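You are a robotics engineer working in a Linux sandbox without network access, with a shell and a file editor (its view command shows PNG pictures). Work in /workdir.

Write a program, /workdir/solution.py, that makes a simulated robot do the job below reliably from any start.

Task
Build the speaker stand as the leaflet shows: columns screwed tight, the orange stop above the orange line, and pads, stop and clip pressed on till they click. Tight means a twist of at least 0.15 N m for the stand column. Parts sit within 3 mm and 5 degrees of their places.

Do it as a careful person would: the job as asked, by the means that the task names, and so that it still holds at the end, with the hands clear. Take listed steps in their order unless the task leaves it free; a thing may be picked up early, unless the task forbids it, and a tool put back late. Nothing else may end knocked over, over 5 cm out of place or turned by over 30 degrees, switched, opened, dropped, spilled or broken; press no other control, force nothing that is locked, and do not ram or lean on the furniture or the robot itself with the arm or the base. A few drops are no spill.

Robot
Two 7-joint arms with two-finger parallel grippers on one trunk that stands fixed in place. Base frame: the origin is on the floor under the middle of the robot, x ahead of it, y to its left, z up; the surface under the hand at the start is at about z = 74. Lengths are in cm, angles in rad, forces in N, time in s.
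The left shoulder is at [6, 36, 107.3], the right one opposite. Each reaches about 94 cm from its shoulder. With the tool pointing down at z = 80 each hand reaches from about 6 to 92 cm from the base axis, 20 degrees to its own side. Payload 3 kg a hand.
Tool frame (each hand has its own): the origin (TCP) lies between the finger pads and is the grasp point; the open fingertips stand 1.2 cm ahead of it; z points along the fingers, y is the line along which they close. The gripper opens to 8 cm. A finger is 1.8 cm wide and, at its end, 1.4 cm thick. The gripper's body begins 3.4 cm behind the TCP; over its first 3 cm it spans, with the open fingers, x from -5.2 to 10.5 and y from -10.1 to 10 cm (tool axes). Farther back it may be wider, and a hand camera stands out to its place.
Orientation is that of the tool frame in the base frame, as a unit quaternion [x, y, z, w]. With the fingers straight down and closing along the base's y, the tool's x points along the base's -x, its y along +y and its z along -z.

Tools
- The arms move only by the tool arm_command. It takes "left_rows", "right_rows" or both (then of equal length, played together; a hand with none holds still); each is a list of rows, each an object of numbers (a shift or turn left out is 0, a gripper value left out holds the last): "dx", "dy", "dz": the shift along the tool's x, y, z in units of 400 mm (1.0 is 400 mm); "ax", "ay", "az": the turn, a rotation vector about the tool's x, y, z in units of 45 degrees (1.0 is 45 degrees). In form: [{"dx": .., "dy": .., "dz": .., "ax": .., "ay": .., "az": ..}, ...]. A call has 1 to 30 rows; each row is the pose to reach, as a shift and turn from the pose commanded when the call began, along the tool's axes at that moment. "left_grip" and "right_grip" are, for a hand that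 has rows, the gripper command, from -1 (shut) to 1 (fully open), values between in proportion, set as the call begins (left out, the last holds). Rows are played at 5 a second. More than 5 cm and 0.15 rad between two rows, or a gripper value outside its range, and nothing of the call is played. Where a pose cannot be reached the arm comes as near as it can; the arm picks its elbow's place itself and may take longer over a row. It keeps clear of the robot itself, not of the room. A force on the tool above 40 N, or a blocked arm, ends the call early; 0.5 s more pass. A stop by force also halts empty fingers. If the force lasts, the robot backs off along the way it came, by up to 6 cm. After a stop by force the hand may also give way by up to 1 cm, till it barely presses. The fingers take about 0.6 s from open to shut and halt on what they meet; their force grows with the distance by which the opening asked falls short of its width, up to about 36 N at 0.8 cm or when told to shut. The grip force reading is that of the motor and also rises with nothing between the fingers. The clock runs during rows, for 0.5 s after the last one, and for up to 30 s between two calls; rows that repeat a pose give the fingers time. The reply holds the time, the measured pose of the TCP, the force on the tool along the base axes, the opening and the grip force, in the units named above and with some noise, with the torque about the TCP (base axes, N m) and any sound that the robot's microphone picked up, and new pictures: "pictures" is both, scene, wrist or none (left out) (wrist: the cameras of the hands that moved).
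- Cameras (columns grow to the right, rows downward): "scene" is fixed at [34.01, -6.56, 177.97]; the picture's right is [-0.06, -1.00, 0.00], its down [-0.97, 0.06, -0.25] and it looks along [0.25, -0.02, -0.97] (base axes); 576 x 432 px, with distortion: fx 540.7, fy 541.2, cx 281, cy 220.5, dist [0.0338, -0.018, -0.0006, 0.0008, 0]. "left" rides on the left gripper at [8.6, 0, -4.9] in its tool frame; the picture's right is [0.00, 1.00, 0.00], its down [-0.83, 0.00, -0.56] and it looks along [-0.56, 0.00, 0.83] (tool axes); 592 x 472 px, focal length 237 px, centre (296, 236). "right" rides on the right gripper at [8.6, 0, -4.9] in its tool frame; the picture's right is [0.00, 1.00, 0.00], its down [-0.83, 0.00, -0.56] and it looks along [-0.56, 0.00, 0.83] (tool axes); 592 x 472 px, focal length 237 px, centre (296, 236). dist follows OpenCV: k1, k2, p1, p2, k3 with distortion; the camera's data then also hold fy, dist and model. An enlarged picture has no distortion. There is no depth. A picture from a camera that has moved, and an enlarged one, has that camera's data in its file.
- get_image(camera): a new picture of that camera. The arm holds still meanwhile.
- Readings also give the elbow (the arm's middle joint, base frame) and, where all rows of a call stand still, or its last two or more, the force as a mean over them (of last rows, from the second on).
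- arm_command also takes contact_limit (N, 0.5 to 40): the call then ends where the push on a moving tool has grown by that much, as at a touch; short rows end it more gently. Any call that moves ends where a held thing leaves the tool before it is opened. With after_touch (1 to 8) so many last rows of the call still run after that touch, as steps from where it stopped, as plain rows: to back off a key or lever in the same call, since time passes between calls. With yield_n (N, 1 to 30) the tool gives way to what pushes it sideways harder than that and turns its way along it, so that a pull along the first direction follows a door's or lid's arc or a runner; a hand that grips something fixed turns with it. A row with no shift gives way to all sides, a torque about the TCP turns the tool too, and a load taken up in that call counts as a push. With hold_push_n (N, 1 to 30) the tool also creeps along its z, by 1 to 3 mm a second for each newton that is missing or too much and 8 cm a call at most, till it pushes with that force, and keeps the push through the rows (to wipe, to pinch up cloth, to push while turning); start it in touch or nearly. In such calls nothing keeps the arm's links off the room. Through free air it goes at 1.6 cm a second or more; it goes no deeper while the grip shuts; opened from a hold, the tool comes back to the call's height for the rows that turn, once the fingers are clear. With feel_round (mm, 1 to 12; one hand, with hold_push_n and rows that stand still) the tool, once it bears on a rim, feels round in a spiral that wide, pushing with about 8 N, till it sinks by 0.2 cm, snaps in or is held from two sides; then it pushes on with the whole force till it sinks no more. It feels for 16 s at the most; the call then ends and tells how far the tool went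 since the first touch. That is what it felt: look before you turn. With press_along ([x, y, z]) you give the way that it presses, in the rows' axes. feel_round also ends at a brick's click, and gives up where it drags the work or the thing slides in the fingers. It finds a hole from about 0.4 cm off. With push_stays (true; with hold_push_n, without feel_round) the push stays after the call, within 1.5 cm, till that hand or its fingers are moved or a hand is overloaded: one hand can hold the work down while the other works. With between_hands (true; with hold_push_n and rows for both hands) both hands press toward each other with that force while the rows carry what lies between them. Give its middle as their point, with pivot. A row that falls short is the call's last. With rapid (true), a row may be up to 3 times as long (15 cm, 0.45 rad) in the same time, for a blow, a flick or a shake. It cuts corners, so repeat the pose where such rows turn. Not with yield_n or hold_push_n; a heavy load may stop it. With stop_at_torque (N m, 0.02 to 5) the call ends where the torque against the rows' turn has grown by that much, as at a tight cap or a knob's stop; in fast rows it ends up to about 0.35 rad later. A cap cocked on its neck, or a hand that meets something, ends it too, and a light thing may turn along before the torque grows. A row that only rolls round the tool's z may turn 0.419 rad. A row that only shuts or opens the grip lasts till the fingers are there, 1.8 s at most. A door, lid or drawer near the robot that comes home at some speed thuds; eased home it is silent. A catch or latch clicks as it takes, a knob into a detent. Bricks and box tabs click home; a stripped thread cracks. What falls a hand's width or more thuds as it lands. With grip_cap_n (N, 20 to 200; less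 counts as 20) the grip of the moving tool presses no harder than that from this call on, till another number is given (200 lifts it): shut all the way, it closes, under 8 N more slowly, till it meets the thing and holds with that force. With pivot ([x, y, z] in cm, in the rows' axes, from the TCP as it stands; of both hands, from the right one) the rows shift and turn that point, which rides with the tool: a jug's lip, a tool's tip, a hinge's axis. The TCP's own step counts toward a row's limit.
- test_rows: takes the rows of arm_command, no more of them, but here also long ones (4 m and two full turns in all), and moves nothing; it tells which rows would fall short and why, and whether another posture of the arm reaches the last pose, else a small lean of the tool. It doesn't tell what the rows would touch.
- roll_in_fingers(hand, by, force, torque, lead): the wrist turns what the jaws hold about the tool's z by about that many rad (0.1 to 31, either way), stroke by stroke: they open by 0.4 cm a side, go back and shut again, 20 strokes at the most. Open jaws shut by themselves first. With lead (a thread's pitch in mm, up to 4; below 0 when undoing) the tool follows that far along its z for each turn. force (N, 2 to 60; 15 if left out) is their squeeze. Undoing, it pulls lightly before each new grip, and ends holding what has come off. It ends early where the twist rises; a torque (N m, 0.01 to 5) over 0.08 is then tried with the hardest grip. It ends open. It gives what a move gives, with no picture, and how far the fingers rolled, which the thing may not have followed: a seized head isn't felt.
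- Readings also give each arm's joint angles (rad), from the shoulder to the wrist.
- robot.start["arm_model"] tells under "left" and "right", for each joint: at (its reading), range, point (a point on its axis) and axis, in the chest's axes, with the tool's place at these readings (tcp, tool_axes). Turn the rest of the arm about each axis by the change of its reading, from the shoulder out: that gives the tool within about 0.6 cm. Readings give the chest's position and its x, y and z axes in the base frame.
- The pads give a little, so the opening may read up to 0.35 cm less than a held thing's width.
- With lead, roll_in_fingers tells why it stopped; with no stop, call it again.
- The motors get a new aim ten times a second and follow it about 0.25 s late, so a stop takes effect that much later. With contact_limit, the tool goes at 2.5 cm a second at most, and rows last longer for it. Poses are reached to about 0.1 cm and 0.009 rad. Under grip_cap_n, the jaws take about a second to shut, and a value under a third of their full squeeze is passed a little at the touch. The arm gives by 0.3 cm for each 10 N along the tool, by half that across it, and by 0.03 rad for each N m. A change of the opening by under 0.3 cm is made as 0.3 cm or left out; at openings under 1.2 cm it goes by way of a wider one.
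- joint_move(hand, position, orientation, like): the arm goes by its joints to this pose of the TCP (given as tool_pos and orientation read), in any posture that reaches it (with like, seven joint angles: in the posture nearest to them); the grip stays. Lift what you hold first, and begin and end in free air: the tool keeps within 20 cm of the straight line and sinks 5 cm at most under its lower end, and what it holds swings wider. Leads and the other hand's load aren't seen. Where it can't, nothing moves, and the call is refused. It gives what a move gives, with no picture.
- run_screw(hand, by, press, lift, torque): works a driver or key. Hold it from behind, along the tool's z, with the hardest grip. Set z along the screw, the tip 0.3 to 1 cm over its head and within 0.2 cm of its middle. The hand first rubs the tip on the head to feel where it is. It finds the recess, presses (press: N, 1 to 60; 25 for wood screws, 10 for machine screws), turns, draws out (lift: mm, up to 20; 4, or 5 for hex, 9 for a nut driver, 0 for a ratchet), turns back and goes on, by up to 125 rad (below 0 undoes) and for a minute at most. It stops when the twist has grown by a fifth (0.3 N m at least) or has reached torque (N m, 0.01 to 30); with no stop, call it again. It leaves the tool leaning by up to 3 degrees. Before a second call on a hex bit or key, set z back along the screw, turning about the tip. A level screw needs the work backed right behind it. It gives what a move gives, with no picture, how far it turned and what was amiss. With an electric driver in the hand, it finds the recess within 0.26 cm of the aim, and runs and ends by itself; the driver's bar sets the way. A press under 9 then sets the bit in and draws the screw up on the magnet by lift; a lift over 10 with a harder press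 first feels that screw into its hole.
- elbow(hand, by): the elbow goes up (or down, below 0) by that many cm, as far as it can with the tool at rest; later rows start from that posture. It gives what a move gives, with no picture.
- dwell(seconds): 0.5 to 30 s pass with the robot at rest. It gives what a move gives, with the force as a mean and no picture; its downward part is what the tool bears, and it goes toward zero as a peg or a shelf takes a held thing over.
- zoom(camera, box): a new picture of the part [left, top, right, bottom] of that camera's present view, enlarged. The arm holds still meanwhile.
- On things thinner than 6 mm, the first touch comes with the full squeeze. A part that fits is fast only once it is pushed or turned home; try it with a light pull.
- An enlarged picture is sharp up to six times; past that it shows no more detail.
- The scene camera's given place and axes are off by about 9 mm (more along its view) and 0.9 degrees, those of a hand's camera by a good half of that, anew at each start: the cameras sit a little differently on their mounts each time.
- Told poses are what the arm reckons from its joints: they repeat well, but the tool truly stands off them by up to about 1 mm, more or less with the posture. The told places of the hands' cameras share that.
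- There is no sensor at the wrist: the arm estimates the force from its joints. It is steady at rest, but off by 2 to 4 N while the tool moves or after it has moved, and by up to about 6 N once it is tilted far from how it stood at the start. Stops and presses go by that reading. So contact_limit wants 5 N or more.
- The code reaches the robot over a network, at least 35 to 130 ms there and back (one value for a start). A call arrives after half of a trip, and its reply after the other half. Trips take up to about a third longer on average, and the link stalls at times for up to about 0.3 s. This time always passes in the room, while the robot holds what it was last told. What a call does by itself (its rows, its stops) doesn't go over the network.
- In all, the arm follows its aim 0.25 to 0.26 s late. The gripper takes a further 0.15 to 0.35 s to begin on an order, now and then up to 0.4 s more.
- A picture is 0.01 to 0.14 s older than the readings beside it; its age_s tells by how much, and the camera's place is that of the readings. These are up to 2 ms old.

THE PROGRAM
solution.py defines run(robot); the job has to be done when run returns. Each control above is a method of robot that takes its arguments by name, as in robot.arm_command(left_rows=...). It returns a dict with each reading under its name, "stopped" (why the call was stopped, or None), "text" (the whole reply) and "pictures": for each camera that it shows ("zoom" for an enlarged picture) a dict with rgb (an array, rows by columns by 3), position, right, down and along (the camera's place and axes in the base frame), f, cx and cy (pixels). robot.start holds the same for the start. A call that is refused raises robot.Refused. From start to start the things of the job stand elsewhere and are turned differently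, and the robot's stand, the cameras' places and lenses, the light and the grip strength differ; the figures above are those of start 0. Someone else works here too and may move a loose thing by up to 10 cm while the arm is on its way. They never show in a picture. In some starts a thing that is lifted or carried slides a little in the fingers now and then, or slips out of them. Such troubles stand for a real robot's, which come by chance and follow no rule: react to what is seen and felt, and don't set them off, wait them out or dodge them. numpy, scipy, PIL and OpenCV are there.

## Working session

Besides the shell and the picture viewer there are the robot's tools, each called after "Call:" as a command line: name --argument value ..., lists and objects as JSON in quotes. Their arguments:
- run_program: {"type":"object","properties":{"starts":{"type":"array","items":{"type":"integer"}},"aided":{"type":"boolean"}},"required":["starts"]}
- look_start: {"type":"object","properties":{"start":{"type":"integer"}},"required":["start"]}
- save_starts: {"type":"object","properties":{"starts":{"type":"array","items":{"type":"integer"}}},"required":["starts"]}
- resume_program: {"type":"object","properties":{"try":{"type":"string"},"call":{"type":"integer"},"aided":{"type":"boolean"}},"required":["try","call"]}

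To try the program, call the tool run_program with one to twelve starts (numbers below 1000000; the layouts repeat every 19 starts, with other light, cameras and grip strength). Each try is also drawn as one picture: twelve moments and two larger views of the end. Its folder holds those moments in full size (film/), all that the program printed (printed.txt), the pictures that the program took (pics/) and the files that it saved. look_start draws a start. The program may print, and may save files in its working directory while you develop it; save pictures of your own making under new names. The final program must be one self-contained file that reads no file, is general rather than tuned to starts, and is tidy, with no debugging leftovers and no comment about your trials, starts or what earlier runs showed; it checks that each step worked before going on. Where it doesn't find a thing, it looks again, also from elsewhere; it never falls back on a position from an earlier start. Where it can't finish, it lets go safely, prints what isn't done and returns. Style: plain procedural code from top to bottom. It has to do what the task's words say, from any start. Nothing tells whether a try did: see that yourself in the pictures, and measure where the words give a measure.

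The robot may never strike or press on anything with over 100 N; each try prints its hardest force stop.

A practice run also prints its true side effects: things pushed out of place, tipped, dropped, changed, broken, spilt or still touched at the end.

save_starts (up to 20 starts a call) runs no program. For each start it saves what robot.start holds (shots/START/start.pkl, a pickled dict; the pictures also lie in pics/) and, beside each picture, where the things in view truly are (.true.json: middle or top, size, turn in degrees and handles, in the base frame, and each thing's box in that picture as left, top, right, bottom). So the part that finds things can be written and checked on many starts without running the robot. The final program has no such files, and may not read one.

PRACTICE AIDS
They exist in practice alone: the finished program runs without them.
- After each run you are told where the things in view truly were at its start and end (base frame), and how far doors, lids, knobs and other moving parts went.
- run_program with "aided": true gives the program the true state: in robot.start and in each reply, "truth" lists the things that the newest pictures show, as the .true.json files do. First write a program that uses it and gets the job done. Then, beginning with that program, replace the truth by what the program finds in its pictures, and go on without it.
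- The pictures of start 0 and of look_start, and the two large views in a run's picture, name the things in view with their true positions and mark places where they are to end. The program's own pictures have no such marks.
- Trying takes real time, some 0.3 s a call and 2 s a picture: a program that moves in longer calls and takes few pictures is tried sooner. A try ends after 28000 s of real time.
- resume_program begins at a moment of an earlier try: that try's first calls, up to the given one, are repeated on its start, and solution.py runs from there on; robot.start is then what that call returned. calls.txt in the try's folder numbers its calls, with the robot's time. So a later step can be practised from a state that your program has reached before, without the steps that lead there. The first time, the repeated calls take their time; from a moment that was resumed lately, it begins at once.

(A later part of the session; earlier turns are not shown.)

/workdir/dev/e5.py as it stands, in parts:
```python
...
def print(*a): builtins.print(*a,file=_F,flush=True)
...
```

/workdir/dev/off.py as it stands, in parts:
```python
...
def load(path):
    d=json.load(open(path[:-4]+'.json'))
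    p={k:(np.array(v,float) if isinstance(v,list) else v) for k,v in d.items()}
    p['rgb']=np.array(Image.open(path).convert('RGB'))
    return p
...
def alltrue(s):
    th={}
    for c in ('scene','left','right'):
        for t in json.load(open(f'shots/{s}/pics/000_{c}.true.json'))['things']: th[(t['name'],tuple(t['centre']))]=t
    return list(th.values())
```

View /workdir/start0/pics/000_scene.png

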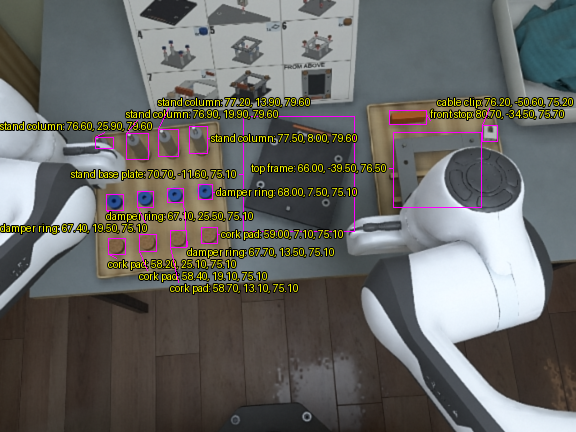

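View /workdir/pics/a.png

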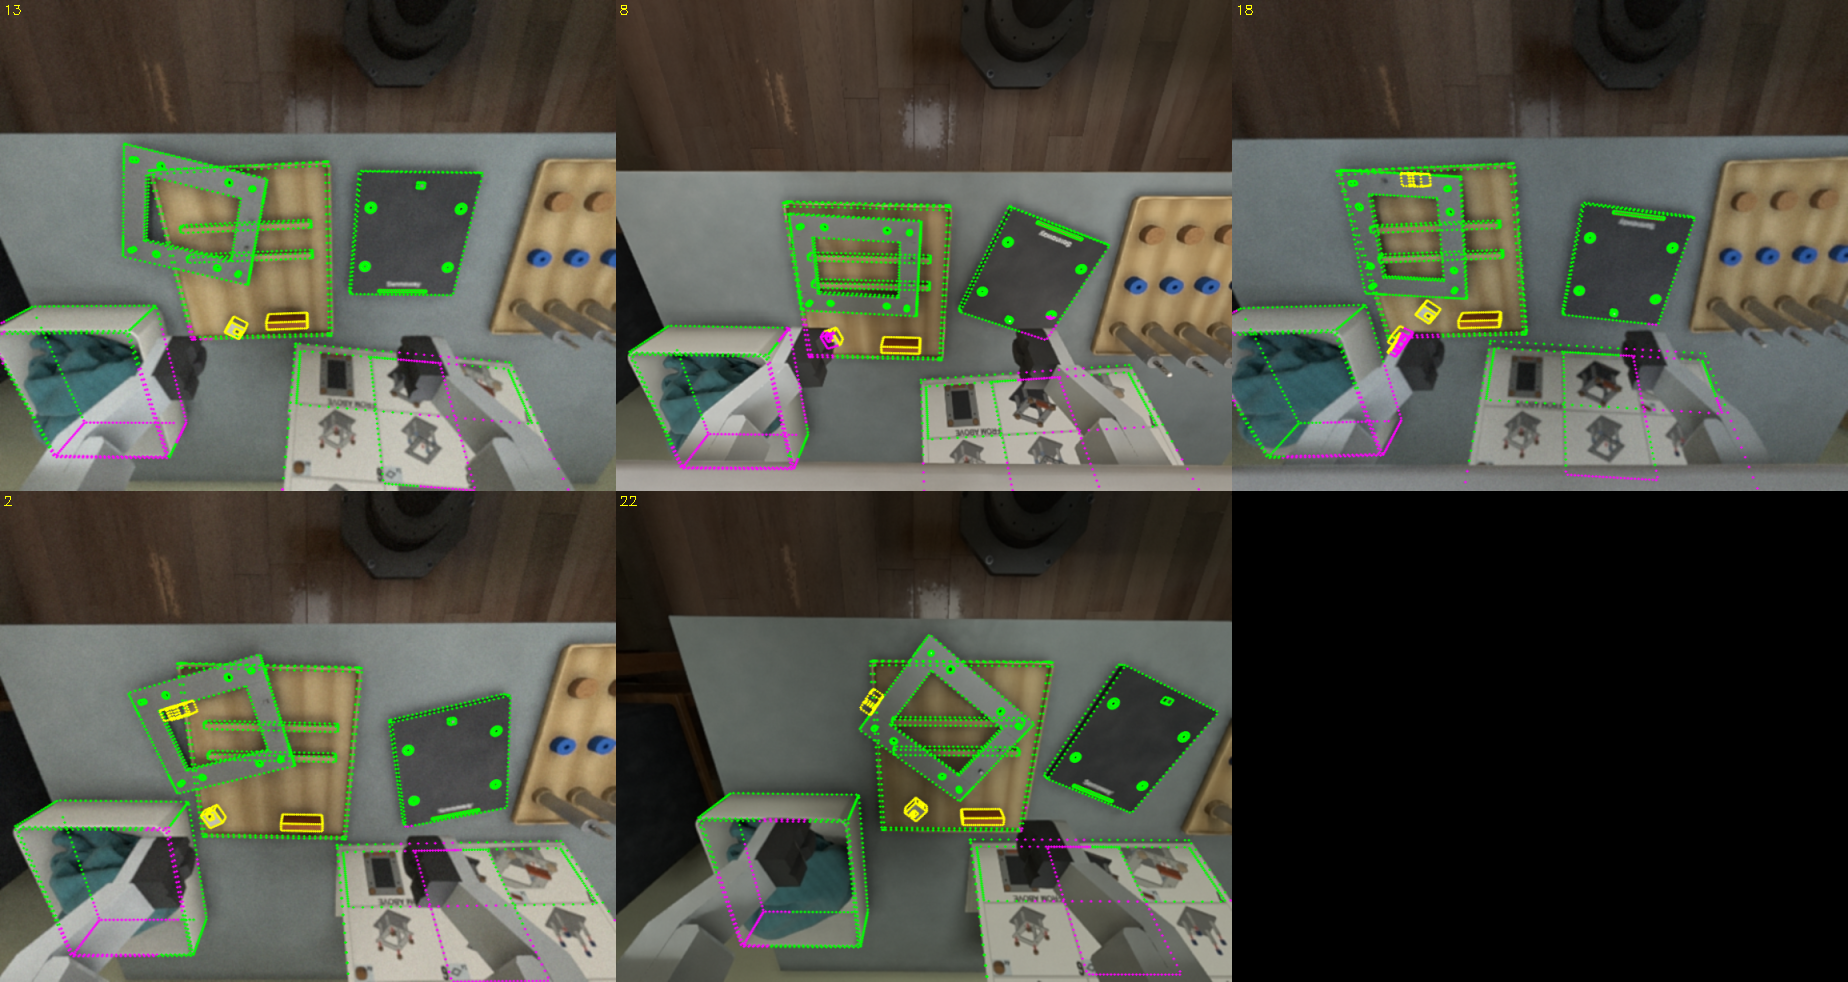

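```bash
cd /workdir; cat > dev/lay.py <<'E'
import sys; sys.path.insert(0,'dev')
from off import *
for s in range(19):
    T=alltrue(s); g=lambda n:[t for t in T if t['name']==n]
    f=lambda t:f"{t['centre'][0]:.0f},{t['centre'][1]:.0f},{t['centre'][2]:.1f} y{t['yaw']:.0f}"+(f" t{t['tilt']:.0f}" if t['tilt'] else '')
    st=pickle.load(open(f'shots/{s}/start.pkl','rb'))
    cols=g('stand column'); pads=g('cork pad')
    print(s,'| P',*map(f,g('stand base plate')),'| F',*map(f,g('top frame')),'| S',*map(f,g('front stop')),'| C',*map(f,g('cable clip')),'| col x',max(t['centre'][0] for t in cols),'y',[round(t['centre'][1]) for t in cols],'pad x',min(t['centre'][0] for t in pads),'| L',np.round(st['left_tool_pos']),'R',np.round(st['right_tool_pos']))
print(set(t['name'] for s in range(19) for t in alltrue(s)))
E
python3 dev/lay.py; cat runs/012_start14/printed.txt | tail -30; ls runs/012_start14 runs/010_start2
```

```text
0 | P 71,-12,75.1 y70 | F 66,-40,76.5 y-90 | S 81,-34,75.7 y-90 | C 76,-51,75.2 y80 t90 | col x 77.5 y [26, 20, 14, 8] pad x 58.2 | L [ 62.  25. 100.] R [ 49. -26. 102.]
1 | P 45,-23,75.1 y88 | F 49,-50,76.5 y-83 | S 63,-43,75.7 y-83 | C 64,-49,75.2 y89 t90 | col x 63.9 y [16, 11, 5, -1] pad x 44.1 | L [ 49.  16. 104.] R [ 57. -38. 103.]
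2 | P 66,-11,75.1 y103 | F 59,-49,76.3 y-165 t2 | S 76,-36,75.7 y-92 | C 75,-51,75.2 y-67 t90 | col x 71.8 y [24, 18, 12, 6] pad x 52.9 | L [ 48.  17. 101.] R [ 52. -18. 101.]
3 | P 63,-2,75.1 y67 | F 59,-31,76.4 y142 t2 | S 76,-24,75.7 y-90 | C 75,-36,75.2 y47 t90 | col x 74.8 y [35, 29, 23, 17] pad x 56.2 | L [ 51.  26. 101.] R [ 55. -15.  99.]
4 | P 53,-11,75.1 y-93 | F 51,-41,76.5 y-19 | S 66,-35,75.7 y-93 | C 65,-45,75.2 y-79 t90 | col x 62.3 y [23, 17, 11, 5] pad x 43.1 | L [ 50.  22. 100.] R [ 48. -20. 100.]
5 | P 50,-15,75.1 y-79 | F 45,-48,76.5 y102 | S 61,-41,75.7 y-91 | C 59,-53,75.2 y70 t90 | col x 59.0 y [20, 14, 8, 2] pad x 40.5 | L [ 56.  16. 106.] R [ 49. -22. 104.]
6 | P 50,-13,75.1 y-82 | F 42,-49,76.4 y136 t2 | S 59,-34,75.7 y-85 | C 60,-40,75.2 y-161 t90 | col x 59.5 y [24, 18, 12, 6] pad x 40.5 | L [ 65.  20. 100.] R [ 50. -20. 105.]
7 | P 56,-12,75.1 y72 | F 51,-40,76.5 y-90 | S 66,-34,75.7 y-90 | C 68,-44,75.2 y-12 t90 | col x 61.8 y [26, 20, 14, 8] pad x 42.8 | L [ 57.  21. 107.] R [ 58. -28. 101.]
8 | P 67,-17,75.1 y-110 | F 64,-46,76.5 y177 | S 80,-39,75.7 y-91 | C 80,-52,75.2 y110 t90 | col x 77.4 y [19, 13, 7, 1] pad x 58.8 | L [ 50.  22. 108.] R [ 59. -24. 100.]
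9 | P 70,-20,75.1 y-85 | F 61,-53,76.4 y-97 t2 | S 80,-41,75.7 y-92 | C 80,-52,75.8 y-92 | col x 76.5 y [19, 13, 7, 1] pad x 57.6 | L [ 59.  23. 108.] R [ 49. -21.  99.]
10 | P 57,-16,75.1 y-86 | F 50,-46,76.5 y-90 | S 65,-41,75.7 y-90 | C 63,-51,75.2 y-125 t90 | col x 61.8 y [21, 15, 9, 3] pad x 43.2 | L [ 54.  20. 109.] R [ 57. -31. 106.]
11 | P 57,-11,75.1 y-72 | F 54,-40,76.5 y-88 | S 69,-35,75.7 y-88 | C 70,-49,75.2 y-169 t90 | col x 68.2 y [25, 19, 13, 7] pad x 48.8 | L [ 59.  32. 100.] R [ 62. -29. 103.]
12 | P 49,-9,75.1 y-83 | F 46,-49,76.3 y-105 t3 | S 64,-36,75.7 y-93 | C 63,-51,75.2 y-64 t90 | col x 63.4 y [26, 20, 14, 8] pad x 44.5 | L [ 58.  31. 107.] R [ 54. -17. 100.]
13 | P 60,-19,75.1 y89 | F 56,-52,76.3 y166 t2 | S 75,-38,75.7 y-87 | C 77,-48,75.2 y146 t90 | col x 72.4 y [20, 14, 8, 2] pad x 53.9 | L [ 54.  24. 100.] R [ 48. -27.  99.]
14 | P 54,-6,75.1 y-85 | F 50,-36,76.5 y85 | S 64,-28,75.7 y-86 | C 65,-39,75.8 y-86 | col x 63.4 y [29, 23, 17, 11] pad x 43.0 | L [ 45.  27. 101.] R [ 61. -19. 102.]
15 | P 53,-7,75.1 y-74 | F 50,-37,76.5 y67 | S 65,-30,75.7 y-92 | C 65,-38,75.2 y141 t90 | col x 63.7 y [30, 24, 18, 12] pad x 44.3 | L [ 48.  23. 109.] R [ 53. -22. 104.]
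16 | P 64,-6,75.1 y-83 | F 61,-34,76.4 y156 t3 | S 80,-29,75.7 y-92 | C 79,-39,75.2 y-145 t90 | col x 78.4 y [30, 24, 18, 12] pad x 59.8 | L [ 57.  30. 104.] R [ 63. -15. 106.]
17 | P 49,-2,75.1 y-118 | F 50,-31,76.5 y-109 | S 66,-24,75.7 y-90 | C 65,-40,75.2 y-151 t90 | col x 64.5 y [34, 28, 22, 16] pad x 45.7 | L [ 51.  35. 101.] R [ 57. -18. 103.]
18 | P 65,-21,75.1 y-98 | F 59,-55,76.5 y-94 | S 74,-46,75.7 y-88 | C 73,-55,75.2 y137 t90 | col x 72.2 y [15, 9, 3, -3] pad x 53.2 | L [53. 10. 98.] R [ 61. -30. 105.]
{'top frame', 'damper ring', 'cork pad', 'stand column', 'cable clip', 'stand base plate', 'front stop'}
   T top frame [53.6, -5.7, 84.5] -84.0 0 [83.8, 85.2] {}
   T cork pad [61.2, 1.8, 85.1] 174.0 0 [84.4, 85.8] {}
grip [43.63, 19.06, 75.89] [1.3, -0.1, 1.5] 2.91 t=693.7 []
over [44.95, 0.17, 87.21] [0.2, 0.8, 1.4] 2.91 t=701.4 []
[44.91  0.16  0.  ] [[44.9, 0.1, 86.4]]
86.7 [44.91, 0.15, 86.71] [1.1, 0.9, 0.7] 11.8 85.81 []
86.55 [44.92, 0.16, 86.59] [0.8, 0.2, 1.8] 11.8 85.81 []
86.4 [44.91, 0.15, 86.59] [0.4, 1.4, 6.0] 11.8 85.81 []
86.25 [44.94, 0.11, 86.59] [-0.9, 2.5, 13.5] 11.4 85.81 []
86.1 [44.96, 0.07, 86.52] [-2.1, 2.6, 25.3] 11.2 85.81 []
85.95 [45.0, 0.04, 86.47] [-3.4, 2.4, 37.2] 11.5 85.85 []
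open [45.01, -0.02, 86.5] [0.0, -0.6, 0.9] 4.8 t=711.8 []
   T top frame [53.7, -5.7, 84.5] -84.0 0 [83.8, 85.2] {}
   T cork pad [45.2, -0.2, 85.6] 174.0 23 [84.2, 87.0] {}
   T cork pad [61.2, 1.8, 85.1] 174.0 0 [84.4, 85.8] {}
grip [44.24, 25.03, 75.94] [-0.1, 0.4, 0.7] 2.91 t=721.2 []
over [62.55, -11.59, 87.24] [0.4, 0.1, 1.3] 2.91 t=733.4 []
[ 62.61 -11.56   0.  ] [[62.6, -11.6, 86.4]]
86.7 [62.67, -11.6, 86.66] [-0.5, 1.0, 0.9] []
86.55 [62.58, -11.49, 86.62] [0.5, -0.5, 1.0] []
86.4 [62.56, -11.58, 86.31] [-2.5, 1.3, 1.4] []
86.25 [62.57, -11.59, 86.3] [-3.6, 0.8, 1.5] []
86.1 [62.57, -11.61, 86.11] [-3.7, 0.7, 1.5] []
85.95 [62.57, -11.6, 86.06] [-4.9, 0.2, 3.9] []
85.8 [62.58, -11.6, 86.05] [-6.1, 1.3, 7.8] []
open [62.57, -11.59, 86.07] [0.0, 1.0, -0.1] 4.8 t=745.0 []
   T top frame [53.7, -5.7, 84.5] -84.0 0 [83.8, 85.2] {}
   T cork pad [62.6, -11.6, 85.2] -96.0 0 [84.5, 85.9] {}
   T cork pad [45.1, -0.2, 85.6] 174.0 23 [84.2, 87.1] {}
   T cork pad [61.2, 1.8, 85.1] 174.0 0 [84.4, 85.8] {}
runs/010_start2:
calls.txt
film
film.png
log.pkl
out.txt
pics
printed.txt
solution.py

runs/012_start14:
calls.txt
film
film.png
pics
printed.txt
solution.py
```

```bash
cd /workdir; grep -h MOVED runs/0*/out.txt | cut -c1-220; echo; grep -h "top frame" runs/010*/out.txt | cut -c1-130 | head -24; echo; grep -h -A1 "tiltpick" runs/010*/out.txt | cut -c1-150 | head -8; grep -h "post" runs/010_start6/out.txt; echo; cut -c1-260 runs/007_start14/printed.txt | head -70
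```

```text
MOVED front stop [ 76.3 -35.8   0. ] {'name': 'front stop', 'centre': [76.6, -35.5, 75.7], 'size': [7.0, 1.4, 2.6], 'yaw': -91.0, 'tilt': 0, 'foot_top_z': [74.4, 77.0]}
MOVED front stop [ 63.8 -36.1   0. ] {'name': 'front stop', 'centre': [63.4, -36.3, 75.7], 'size': [7.0, 1.4, 2.6], 'yaw': -94.0, 'tilt': 0, 'foot_top_z': [74.4, 77.0]}
MOVED front stop [ 65.6 -34.7   0. ] {'name': 'front stop', 'centre': [64.6, -37.0, 75.7], 'size': [7.0, 1.4, 2.6], 'yaw': -93.0, 'tilt': 0, 'foot_top_z': [74.4, 77.0]}
MOVED front stop [ 64.6 -37.    0. ] {'name': 'front stop', 'centre': [61.9, -43.8, 75.7], 'size': [7.0, 1.4, 2.6], 'yaw': -93.0, 'tilt': 0, 'foot_top_z': [74.4, 77.0]}
MOVED front stop [ 58.8 -34.1   0. ] {'name': 'front stop', 'centre': [57.9, -34.4, 75.7], 'size': [7.0, 1.4, 2.6], 'yaw': -85.0, 'tilt': 0, 'foot_top_z': [74.4, 77.0]}

   gripped top frame open 3.45 rel ([0.07, -6.75, 0.59], -94.0, 0) []
   lifted top frame open 3.45 rel ([-0.01, -6.81, 0.61], -94.0, 0) []
   away top frame open 3.45 rel ([0.01, -6.82, 0.61], -59.0, 0) []
   carried top frame open 3.45 rel ([0.04, -6.75, 0.58], -94.0, 0) []
   gripped top frame open 3.46 rel ([-0.01, -6.8, 0.73], -164.0, 2) []
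   lifted top frame open 0.0 rel ([0.16, -6.88, 12.54], -164.0, 2) ['stopped in row 3 (right hand): the held thing left the tool; 
   away top frame open 0.0 rel ([11.56, 13.39, 13.77], -164.0, 2) []
   carried top frame open 0.0 rel ([0.14, -6.94, 1.91], -164.0, 2) []
   gripped top frame open 3.47 rel ([0.04, -6.67, 0.7], 142.0, 2) []
   lifted top frame open 3.47 rel ([0.15, -6.72, 0.66], 142.0, 3) []
   away top frame open 3.47 rel ([-0.01, -6.74, 0.73], 176.0, 2) []
   carried top frame open 3.47 rel ([0.05, -6.77, 0.74], 142.0, 2) []
   gripped top frame open 3.46 rel ([0.01, -6.75, 0.74], -106.0, 3) []
   lifted top frame open 3.46 rel ([-0.02, -6.78, 0.73], -106.0, 3) []
   away top frame open 3.46 rel ([-0.02, -6.75, 0.76], -72.0, 3) []
   carried top frame open 3.46 rel ([-0.01, -6.76, 0.77], -106.0, 3) []
   gripped top frame open 3.46 rel ([0.04, -6.69, 0.63], 156.0, 3) []
   lifted top frame open 3.46 rel ([0.05, -6.81, 0.83], 156.0, 1) []
   away top frame open 3.46 rel ([0.09, -6.78, 0.88], -169.0, 1) []
   carried top frame open 3.46 rel ([0.11, -6.77, 0.94], 156.0, 1) []
   gripped top frame open 3.46 rel ([-0.06, -6.83, 0.6], -19.0, 0) []
   lifted top frame open 3.46 rel ([-0.18, -6.76, 0.53], -19.0, 0) []
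   away top frame open 3.46 rel ([-0.09, -6.72, 0.56], 15.0, 0) []
   carried top frame open 3.46 rel ([-0.05, -6.79, 0.66], -19.0, 0) []

tiltpick [64.46, -21.0, 76.95] [-0.4, 0.3, 0.3] 5.15 t=46.0 []
   gripped cable clip open 2.55 rel ([-0.27, -0.02, 0.84], -75.0, 90) []
--
tiltpick [65.47, -11.25, 76.85] [-0.7, 1.1, 1.7] 5.24 t=44.4 []
   gripped cable clip open 2.56 rel ([-0.28, -0.01, 0.71], -68.0, 90) []
--
tiltpick [62.46, -2.44, 76.94] [0.9, -1.1, 0.3] 5.17 t=57.8 []
   gripped cable clip open 2.56 rel ([-0.31, -0.01, 0.85], -59.0, 90) []
   post [50.2, -13.0, 76.2] -64.0 90 aim [ 50.  -13.2]
   post [50.0, -13.1, 76.8] -152.0 0 aim [ 50.  -13.2]
   post [58.0, -34.4, 75.7] -85.0 0 aim [ 57.9 -34.4]
   post [41.0, -49.2, 76.3] 136.0 2 aim [ 36.04 -44.51]
   post [44.3, -7.2, 80.2] -88.0 0 aim [44.29 -7.18]
   post [59.5, 5.9, 79.6] -88.0 0 aim [59.5  6. ]
   post [49.8, 11.6, 75.1] -88.0 0 aim [49.8 11.7]
   post [40.9, 11.4, 75.1] -88.0 0 aim [40.8 11.4]

at cable clip tool_pos=[64.95, -38.8, 76.47] contact_force=[4.1, -0.7, 1.3] ft_torque=[0.06, 0.39, 0.05] opening=4.8 finger_force=0.1 t=7.9 stopped=None []
grip tool_pos=[64.99, -38.76, 76.49] contact_force=[2.4, -0.9, -0.6] ft_torque=[0.27, 0.13, -0.04] opening=2.59 finger_force=38.3 t=9.1 stopped=None []
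lift tool_pos=[64.97, -38.83, 79.44] contact_force=[1.8, -0.8, -1.2] ft_torque=[0.04, 0.16, 0.04] opening=2.59 finger_force=38.4 t=10.3 stopped=None []
   T cable clip [65.1, -38.8, 89.4] -86.0 0 [88.0, 90.8] {}
over tool_pos=[61.87, -5.21, 79.31] contact_force=[1.1, 0.6, -0.8] ft_torque=[0.07, 0.01, 0.12] opening=2.59 finger_force=38.1 t=16.0 stopped=None []
   T cable clip [62.0, -5.2, 78.7] -85.0 0 [77.3, 80.1] {}
[61.86879652 -5.18532291  0.        ]
STOP stopped in row 1 (right hand): the force on the tool changed by as much as was asked; the commanded pose now lies on the row's line, as far along as the tool got
touch tool_pos=[61.89, -5.1, 78.23] contact_force=[3.0, -0.4, 0.7] ft_torque=[0.19, 0.32, 0.03] opening=2.59 finger_force=37.7 t=17.4 stopped=stopped in row 1 (right hand): the force on the tool changed by as much as was asked; the commanded pose now lies on t
feel tool_pos=[61.72, -5.17, 77.43] contact_force=[3.2, -1.3, 2.1] ft_torque=[0.15, 0.24, 0.0] opening=2.59 finger_force=38.1 t=23.4 stopped=stopped in row 5 (right hand): it sank and bears again, or is held from two sides; the commanded pose is now the measur
   T stand base plate [53.7, -5.9, 75.1] -85.0 0 [74.0, 76.2] {}
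   T top frame [50.2, -36.2, 76.5] 85.0 0 [75.8, 77.2] {}
   T cable clip [61.9, -5.2, 76.8] -85.0 0 [75.4, 78.2] {}
open tool_pos=[61.72, -5.18, 77.42] contact_force=[3.1, -1.8, 1.0] ft_torque=[0.14, 0.24, 0.01] opening=4.8 finger_force=0.0 t=24.6 stopped=None []
   T cable clip [61.9, -5.2, 76.8] -85.0 0 [75.4, 78.2] {}
at stand column tool_pos=[61.38, 11.03, 81.62] contact_force=[0.9, -0.1, 2.4] ft_torque=[-0.1, 0.26, 0.06] opening=4.8 finger_force=0.1 t=34.2 stopped=None []
grip tool_pos=[61.38, 11.03, 81.63] contact_force=[0.3, -0.4, 2.6] ft_torque=[-0.12, 0.21, 0.1] opening=2.37 finger_force=38.3 t=35.9 stopped=None []
lift tool_pos=[61.41, 11.07, 84.54] contact_force=[0.6, 1.0, -1.3] ft_torque=[-0.25, 0.21, 0.12] opening=2.37 finger_force=38.7 t=36.9 stopped=None []
   T stand column [63.4, 28.9, 79.6] -96.0 0 [74.5, 84.8] {}
   T stand column [62.7, 22.9, 79.6] -96.0 0 [74.5, 84.8] {}
   T stand column [62.0, 17.0, 79.6] -96.0 0 [74.5, 84.8] {}
   T stand column [61.3, 11.0, 92.1] -97.0 0 [86.9, 97.2] {}
over tool_pos=[59.1, -12.12, 83.18] contact_force=[1.5, 0.3, -0.4] ft_torque=[-0.12, 0.22, 0.16] opening=2.37 finger_force=38.3 t=43.3 stopped=None []
STOP stopped in row 1 (left hand): the force on the tool changed by as much as was asked; the commanded pose now lies on the row's line, as far along as the tool got
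touch tool_pos=[59.11, -12.23, 82.15] contact_force=[0.3, 1.0, 0.1] ft_torque=[-0.26, 0.28, -0.03] opening=2.37 finger_force=38.2 t=44.6 stopped=stopped in row 1 (left hand): the force on the tool changed by as much as was asked; the commanded pose now lies on
roll tool_pos=[59.12, -12.24, 81.82] contact_force=[1.3, 0.2, 0.2] ft_torque=[-0.33, 0.22, 0.05] opening=3.78 finger_force=0.1 t=109.8 stopped=None ['fingers rolled: 20.246', 'strokes: 7']
roll tool_pos=[59.13, -12.16, 81.81] contact_force=[0.0, 0.7, -0.3] ft_torque=[-0.21, 0.18, 0.09] opening=3.78 finger_force=0.1 t=145.0 stopped=the twist at the wrist rose to the torque asked for ['fingers rolled: 4.555', 'strokes: 4', 'stopped: the twist at t
open tool_pos=[59.13, -12.16, 81.81] contact_force=[-0.1, 0.8, -0.3] ft_torque=[-0.23, 0.17, 0.09] opening=4.77 finger_force=0.0 t=146.2 stopped=None []
   T stand column [63.4, 28.9, 79.6] -96.0 0 [74.5, 84.8] {}
   T stand column [62.7, 22.9, 79.6] -96.0 0 [74.5, 84.8] {}
   T stand column [62.0, 17.0, 79.6] -96.0 0 [74.5, 84.8] {}
   T stand column [59.1, -12.2, 79.7] -96.0 0 [74.5, 84.8] {}
at stand column tool_pos=[61.98, 17.01, 81.65] contact_force=[-0.5, 1.1, -0.3] ft_torque=[-0.35, 0.08, 0.19] opening=4.77 finger_force=0.1 t=153.7 stopped=None []
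grip tool_pos=[61.98, 17.01, 81.61] contact_force=[-0.2, 0.9, -0.3] ft_torque=[-0.37, 0.13, 0.17] opening=2.37 finger_force=38.4 t=155.1 stopped=None []
lift tool_pos=[61.97, 17.0, 84.56] contact_force=[0.6, 0.0, -1.7] ft_torque=[-0.18, 0.12, 0.08] opening=2.37 finger_force=38.7 t=156.1 stopped=None []
   T stand column [63.4, 28.9, 79.6] -96.0 0 [74.5, 84.8] {}
   T stand column [62.7, 22.9, 79.6] -96.0 0 [74.5, 84.8] {}
   T stand column [62.1, 17.0, 92.1] -97.0 0 [86.9, 97.2] {}
   T stand column [59.1, -12.2, 79.7] -96.0 0 [74.5, 84.8] {}
over tool_pos=[49.47, -12.95, 83.1] contact_force=[0.5, 1.0, -0.1] ft_torque=[-0.24, 0.07, 0.22] opening=2.37 finger_force=38.5 t=161.6 stopped=None []
STOP stopped in row 1 (left hand): the force on the tool changed by as much as was asked; the commanded pose now lies on the row's line, as far along as the tool got
touch tool_pos=[49.49, -13.09, 82.13] contact_force=[0.3, 0.6, 0.4] ft_torque=[-0.17, 0.15, 0.24] opening=2.37 finger_force=37.6 t=163.0 stopped=stopped in row 1 (left hand): the force on the tool changed by as much as was asked; the commanded pose now lies on
roll tool_pos=[49.57, -13.05, 81.75] contact_force=[0.0, 0.9, 0.8] ft_torque=[-0.37, 0.04, 0.0] opening=3.74 finger_force=0.0 t=228.4 stopped=None ['fingers rolled: 20.42', 'strokes: 7']
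roll tool_pos=[49.55, -12.97, 81.66] contact_force=[0.4, 0.6, -0.6] ft_torque=[-0.16, 0.14, -0.08] opening=3.68 finger_force=0.0 t=263.9 stopped=the twist at the wrist rose to the torque asked for ['fingers rolled: 4.102', 'strokes: 4', 'stopped: the twist at 
open tool_pos=[49.55, -12.97, 81.66] contact_force=[0.3, 0.5, -0.6] ft_torque=[-0.16, 0.15, -0.08] opening=4.8 finger_force=0.0 t=265.1 stopped=None []
   T stand column [63.4, 28.9, 79.6] -96.0 0 [74.5, 84.8] {}
   T stand column [62.7, 22.9, 79.6] -96.0 0 [74.5, 84.8] {}
   T stand column [49.5, -13.1, 79.7] -92.0 0 [74.5, 84.8] {}
   T stand column [59.1, -12.2, 79.7] -96.0 0 [74.5, 84.8] {}
at stand column tool_pos=[62.67, 22.88, 81.53] contact_force=[1.5, -0.5, 1.1] ft_torque=[0.15, 0.19, 0.11] opening=4.8 finger_force=0.0 t=272.6 stopped=None []
grip tool_pos=[62.65, 22.9, 81.54] contact_force=[1.3, -0.4, 0.9] ft_torque=[0.18, 0.17, 0.11] opening=2.37 finger_force=37.6 t=274.3 stopped=None []
lift tool_pos=[62.67, 22.87, 84.66] contact_force=[0.2, 1.8, -2.5] ft_torque=[-0.19, -0.04, -0.04] opening=2.37 finger_force=37.7 t=275.5 stopped=None []
   T stand column [63.4, 28.9, 79.6] -96.0 0 [74.5, 84.8] {}
   T stand column [62.8, 22.9, 92.1] -97.0 0 [86.9, 97.2] {}
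   T stand column [49.5, -13.1, 79.7] -92.0 0 [74.5, 84.8] {}
   T stand column [59.1, -12.2, 79.7] -96.0 0 [74.5, 84.8] {}
over tool_pos=[57.86, 1.25, 83.23] contact_force=[0.8, 1.5, -1.4] ft_torque=[-0.25, 0.28, -0.08] opening=2.37 finger_force=37.8 t=281.9 stopped=None []
STOP stopped in row 1 (left hand): the force on the tool changed by as much as was asked; the commanded pose now lies on the row's line, as far along as the tool got
touch tool_pos=[57.9, 1.24, 82.05] contact_force=[0.4, 1.5, 1.4] ft_torque=[-0.24, 0.23, -0.06] opening=2.37 finger_force=38.0 t=283.2 stopped=stopped in row 1 (left hand): the force on the tool changed by as much as was asked; the commanded pose now lies on t
roll tool_pos=[57.94, 1.26, 81.67] contact_force=[0.7, 0.8, 0.7] ft_torque=[-0.26, 0.1, -0.01] opening=3.78 finger_force=0.0 t=349.2 stopped=None ['fingers rolled: 20.246', 'strokes: 7']
roll tool_pos=[57.93, 1.22, 81.61] contact_force=[0.5, 1.2, -1.7] ft_torque=[-0.34, 0.2, -0.06] opening=3.78 finger_force=0.0 t=384.8 stopped=the twist at the wrist rose to the torque asked for ['fingers rolled: 4.538', 'strokes: 4', 'stopped: the twist at the
open tool_pos=[57.92, 1.22, 81.61] contact_force=[0.4, 1.0, -1.6] ft_torque=[-0.32, 0.18, -0.07] opening=4.77 finger_force=0.1 t=385.9 stopped=None []
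   T stand column [63.4, 28.9, 79.6] -96.0 0 [74.5, 84.8] {}
   T stand column [57.9, 1.2, 79.7] -97.0 0 [74.5, 84.8] {}
   T stand column [49.5, -13.0, 79.7] -92.0 0 [74.5, 84.8] {}
   T stand column [59.1, -12.2, 79.7] -96.0 0 [74.5, 84.8] {}
at stand column tool_pos=[63.42, 28.86, 81.68] contact_force=[0.8, 0.1, 2.1] ft_torque=[-0.08, 0.1, 0.08] opening=4.77 finger_force=0.1 t=393.6 stopped=None []
grip tool_pos=[63.42, 28.86, 81.67] contact_force=[1.3, 1.2, 1.9] ft_torque=[-0.2, 0.15, 0.06] opening=2.37 finger_force=37.8 t=394.8 stopped=None []
lift tool_pos=[63.46, 28.97, 84.57] contact_force=[1.0, 2.1, -2.0] ft_torque=[-0.34, 0.14, -0.03] opening=2.37 finger_force=37.9 t=395.8 stopped=None []
   T stand column [63.3, 28.8, 91.9] -97.0 0 [86.8, 97.1] {}
```

```bash
cd /workdir; cat dev/e4.py; cut -c1-200 runs/007_start14/calls.txt | sed -n '1,3p;30,45p'
```

```text
def pick(robot,H,c,z,R,up,g=0.2,name=None):
    p=pose(H)[0]
    if p[2]<up-1: go(robot,H,[p[0],p[1],up])
    go(robot,H,c+[0,0,up],R,grip=g)
    go(robot,H,c+[0,0,z+2],R)
    say(go(robot,H,c+[0,0,z],R,contact_limit=8),H,'at '+name)
    say(grip(robot,H,-1,pictures='wrist'),H,'grip'); 
    say(go(robot,H,c+[0,0,z+3],R,step=1.5),H,'lift')
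    r=go(robot,H,c+[0,0,up],R,pictures='wrist'); tr(r,name)
def press(robot,H,h,z,R,up,name,force=25,feel=4):
    go(robot,H,h+[0,0,up],R)
    r=say(exact(robot,H,h+[0,0,z+1.8],R,pictures='wrist'),H,'over'); tr(r,name); print(h)
    r=say(go(robot,H,h+[0,0,z-0.1],R,contact_limit=6),H,'touch')
    r=say(still(robot,H,5,hold_push_n=force,feel_round=feel,pictures='wrist'),H,'feel'); tr(r,name,'stand base plate','top frame')
def leave(robot,H,up,g=0.2,name=None):
    say(grip(robot,H,g),H,'open')
    p=pose(H)[0]; r=go(robot,H,[p[0],p[1],up],pictures='wrist'); tr(r,name)

def run(robot):
    print(list(robot.start.keys()))
    r=note(robot.dwell(seconds=0.5))
    go(robot,'left',[45,35,105],down())
    T=truth(robot)
    t=things(T,'stand base plate')[0]; pl=flat(t); py=np.radians(t['yaw']); Rp=Rz(py)
    holes=sorted([flat(t) for t in things(T,'stand column')],key=lambda h:-np.hypot(h[0]-6,h[1]-36))
    rings=sorted([flat(t) for t in things(T,'damper ring')],key=lambda c:-c[1])
    pads=sorted([flat(t) for t in things(T,'cork pad')],key=lambda c:-c[1])
    H='left'
    for k,(c,h) in enumerate(zip(rings,holes)):
        R=down(0 if k<3 else -0.9)
        pick(robot,H,c,75.9,R,90,name='damper ring')
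        R=down()
        go(robot,H,h+[0,0,90],R)
        r=say(exact(robot,H,h+[0,0,87.3],R,pictures='wrist'),H,'over')
        if k==0: zoom_at(robot,H,r['pictures'][H],h+[0,0,85],150)
        r=say(go(robot,H,h+[0,0,83],R,contact_limit=6),H,'touch')
        if pose(H)[0][2]>84.5: r=say(still(robot,H,5,hold_push_n=8,feel_round=4,pictures='wrist'),H,'feel')
        leave(robot,H,90,name='damper ring')
    go(robot,'left',[45,35,105],down())
    H='right'; t=things(truth(robot),'top frame')[0]; fy=np.radians(t['yaw']); f=flat(t)
    g=f+Rz(fy)@[6.75,0,0]
    R=down(fy+np.pi/2-np.pi*1.0) if False else down(wrap(fy-np.pi/2))
    print('turn',wrap(py-fy))
    R=down(wrap(fy-np.pi/2+np.pi/2*0))
    say(go(robot,H,g+[0,0,85],R,grip=0.5),H,'above frame')
    pick(robot,H,g,76.3,R,91,g=0.5,name='top frame')
    g2=pl+Rp@[6.75,0,0]; turn=wrap(py-fy); y0=wrap(fy-np.pi/2)
    if turn<0: turn+=2*np.pi
    go(robot,H,(g+g2)/2+[0,0,91],down(y0+turn/2)); R=down(y0+turn)
    go(robot,H,g2+[0,0,91],R)
    r=say(exact(robot,H,g2+[0,0,86.2],R,pictures='both'),H,'over'); tr(r,'top frame')
    r=say(go(robot,H,g2+[0,0,83],R,contact_limit=6,pictures='wrist'),H,'touch'); tr(r,'top frame')
    r=say(still(robot,H,5,hold_push_n=10,feel_round=4,pictures='wrist'),H,'feel'); tr(r,'top frame','stand base plate')
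    leave(robot,H,95,g=0.5,name='top frame')
    go(robot,'right',[45,-40,105],down())
    t=things(truth(robot),'top frame')[0]; f=flat(t); Rf=Rz(np.radians(t['yaw'])); top=t['foot_top_z'][1]; print(t)
    studs=sorted([f+Rf@[a*6.76,b*8.25,0] for a in(1,-1) for b in (1,-1)],key=lambda h:-np.hypot(h[0]-6,h[1]-36))
    H='left'
    for k,(c,h) in enumerate(zip(pads,studs)):
        R=down(0 if k<3 else -1.2)
        pick(robot,H,c,75.9,R,90,name='cork pad')
        press(robot,H,h,top-0.8+1.5,down(),90,'cork pad')
        leave(robot,H,90,name='none')
    go(robot,'left',[45,35,105],down())
    H='right'; t=things(truth(robot),'front stop')[0]
    pick(robot,H,flat(t),76.5,down(wrap(np.radians(t['yaw']),np.pi)),92,name='front stop')
    press(robot,H,f+Rf@[0,-8.95,0],top-0.8+2.1,down(wrap(py,np.pi)),92,'front stop')
    leave(robot,H,95,name='front stop')
    go(robot,'right',[45,-40,105],down())
1 1.2 s arm_command
2 3.1 s arm_command
3 3.2 s get_image
30 109.8 s roll_in_fingers
31 145.0 s roll_in_fingers
32 146.2 s arm_command
33 147.6 s arm_command
34 151.2 s arm_command
35 152.3 s arm_command
36 153.7 s arm_command
37 155.1 s arm_command
38 156.1 s arm_command
39 157.3 s arm_command
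40 159.7 s arm_command
41 160.8 s arm_command
42 161.6 s arm_command
43 163.0 s arm_command
44 228.4 s roll_in_fingers
45 263.9 s roll_in_fingers
```

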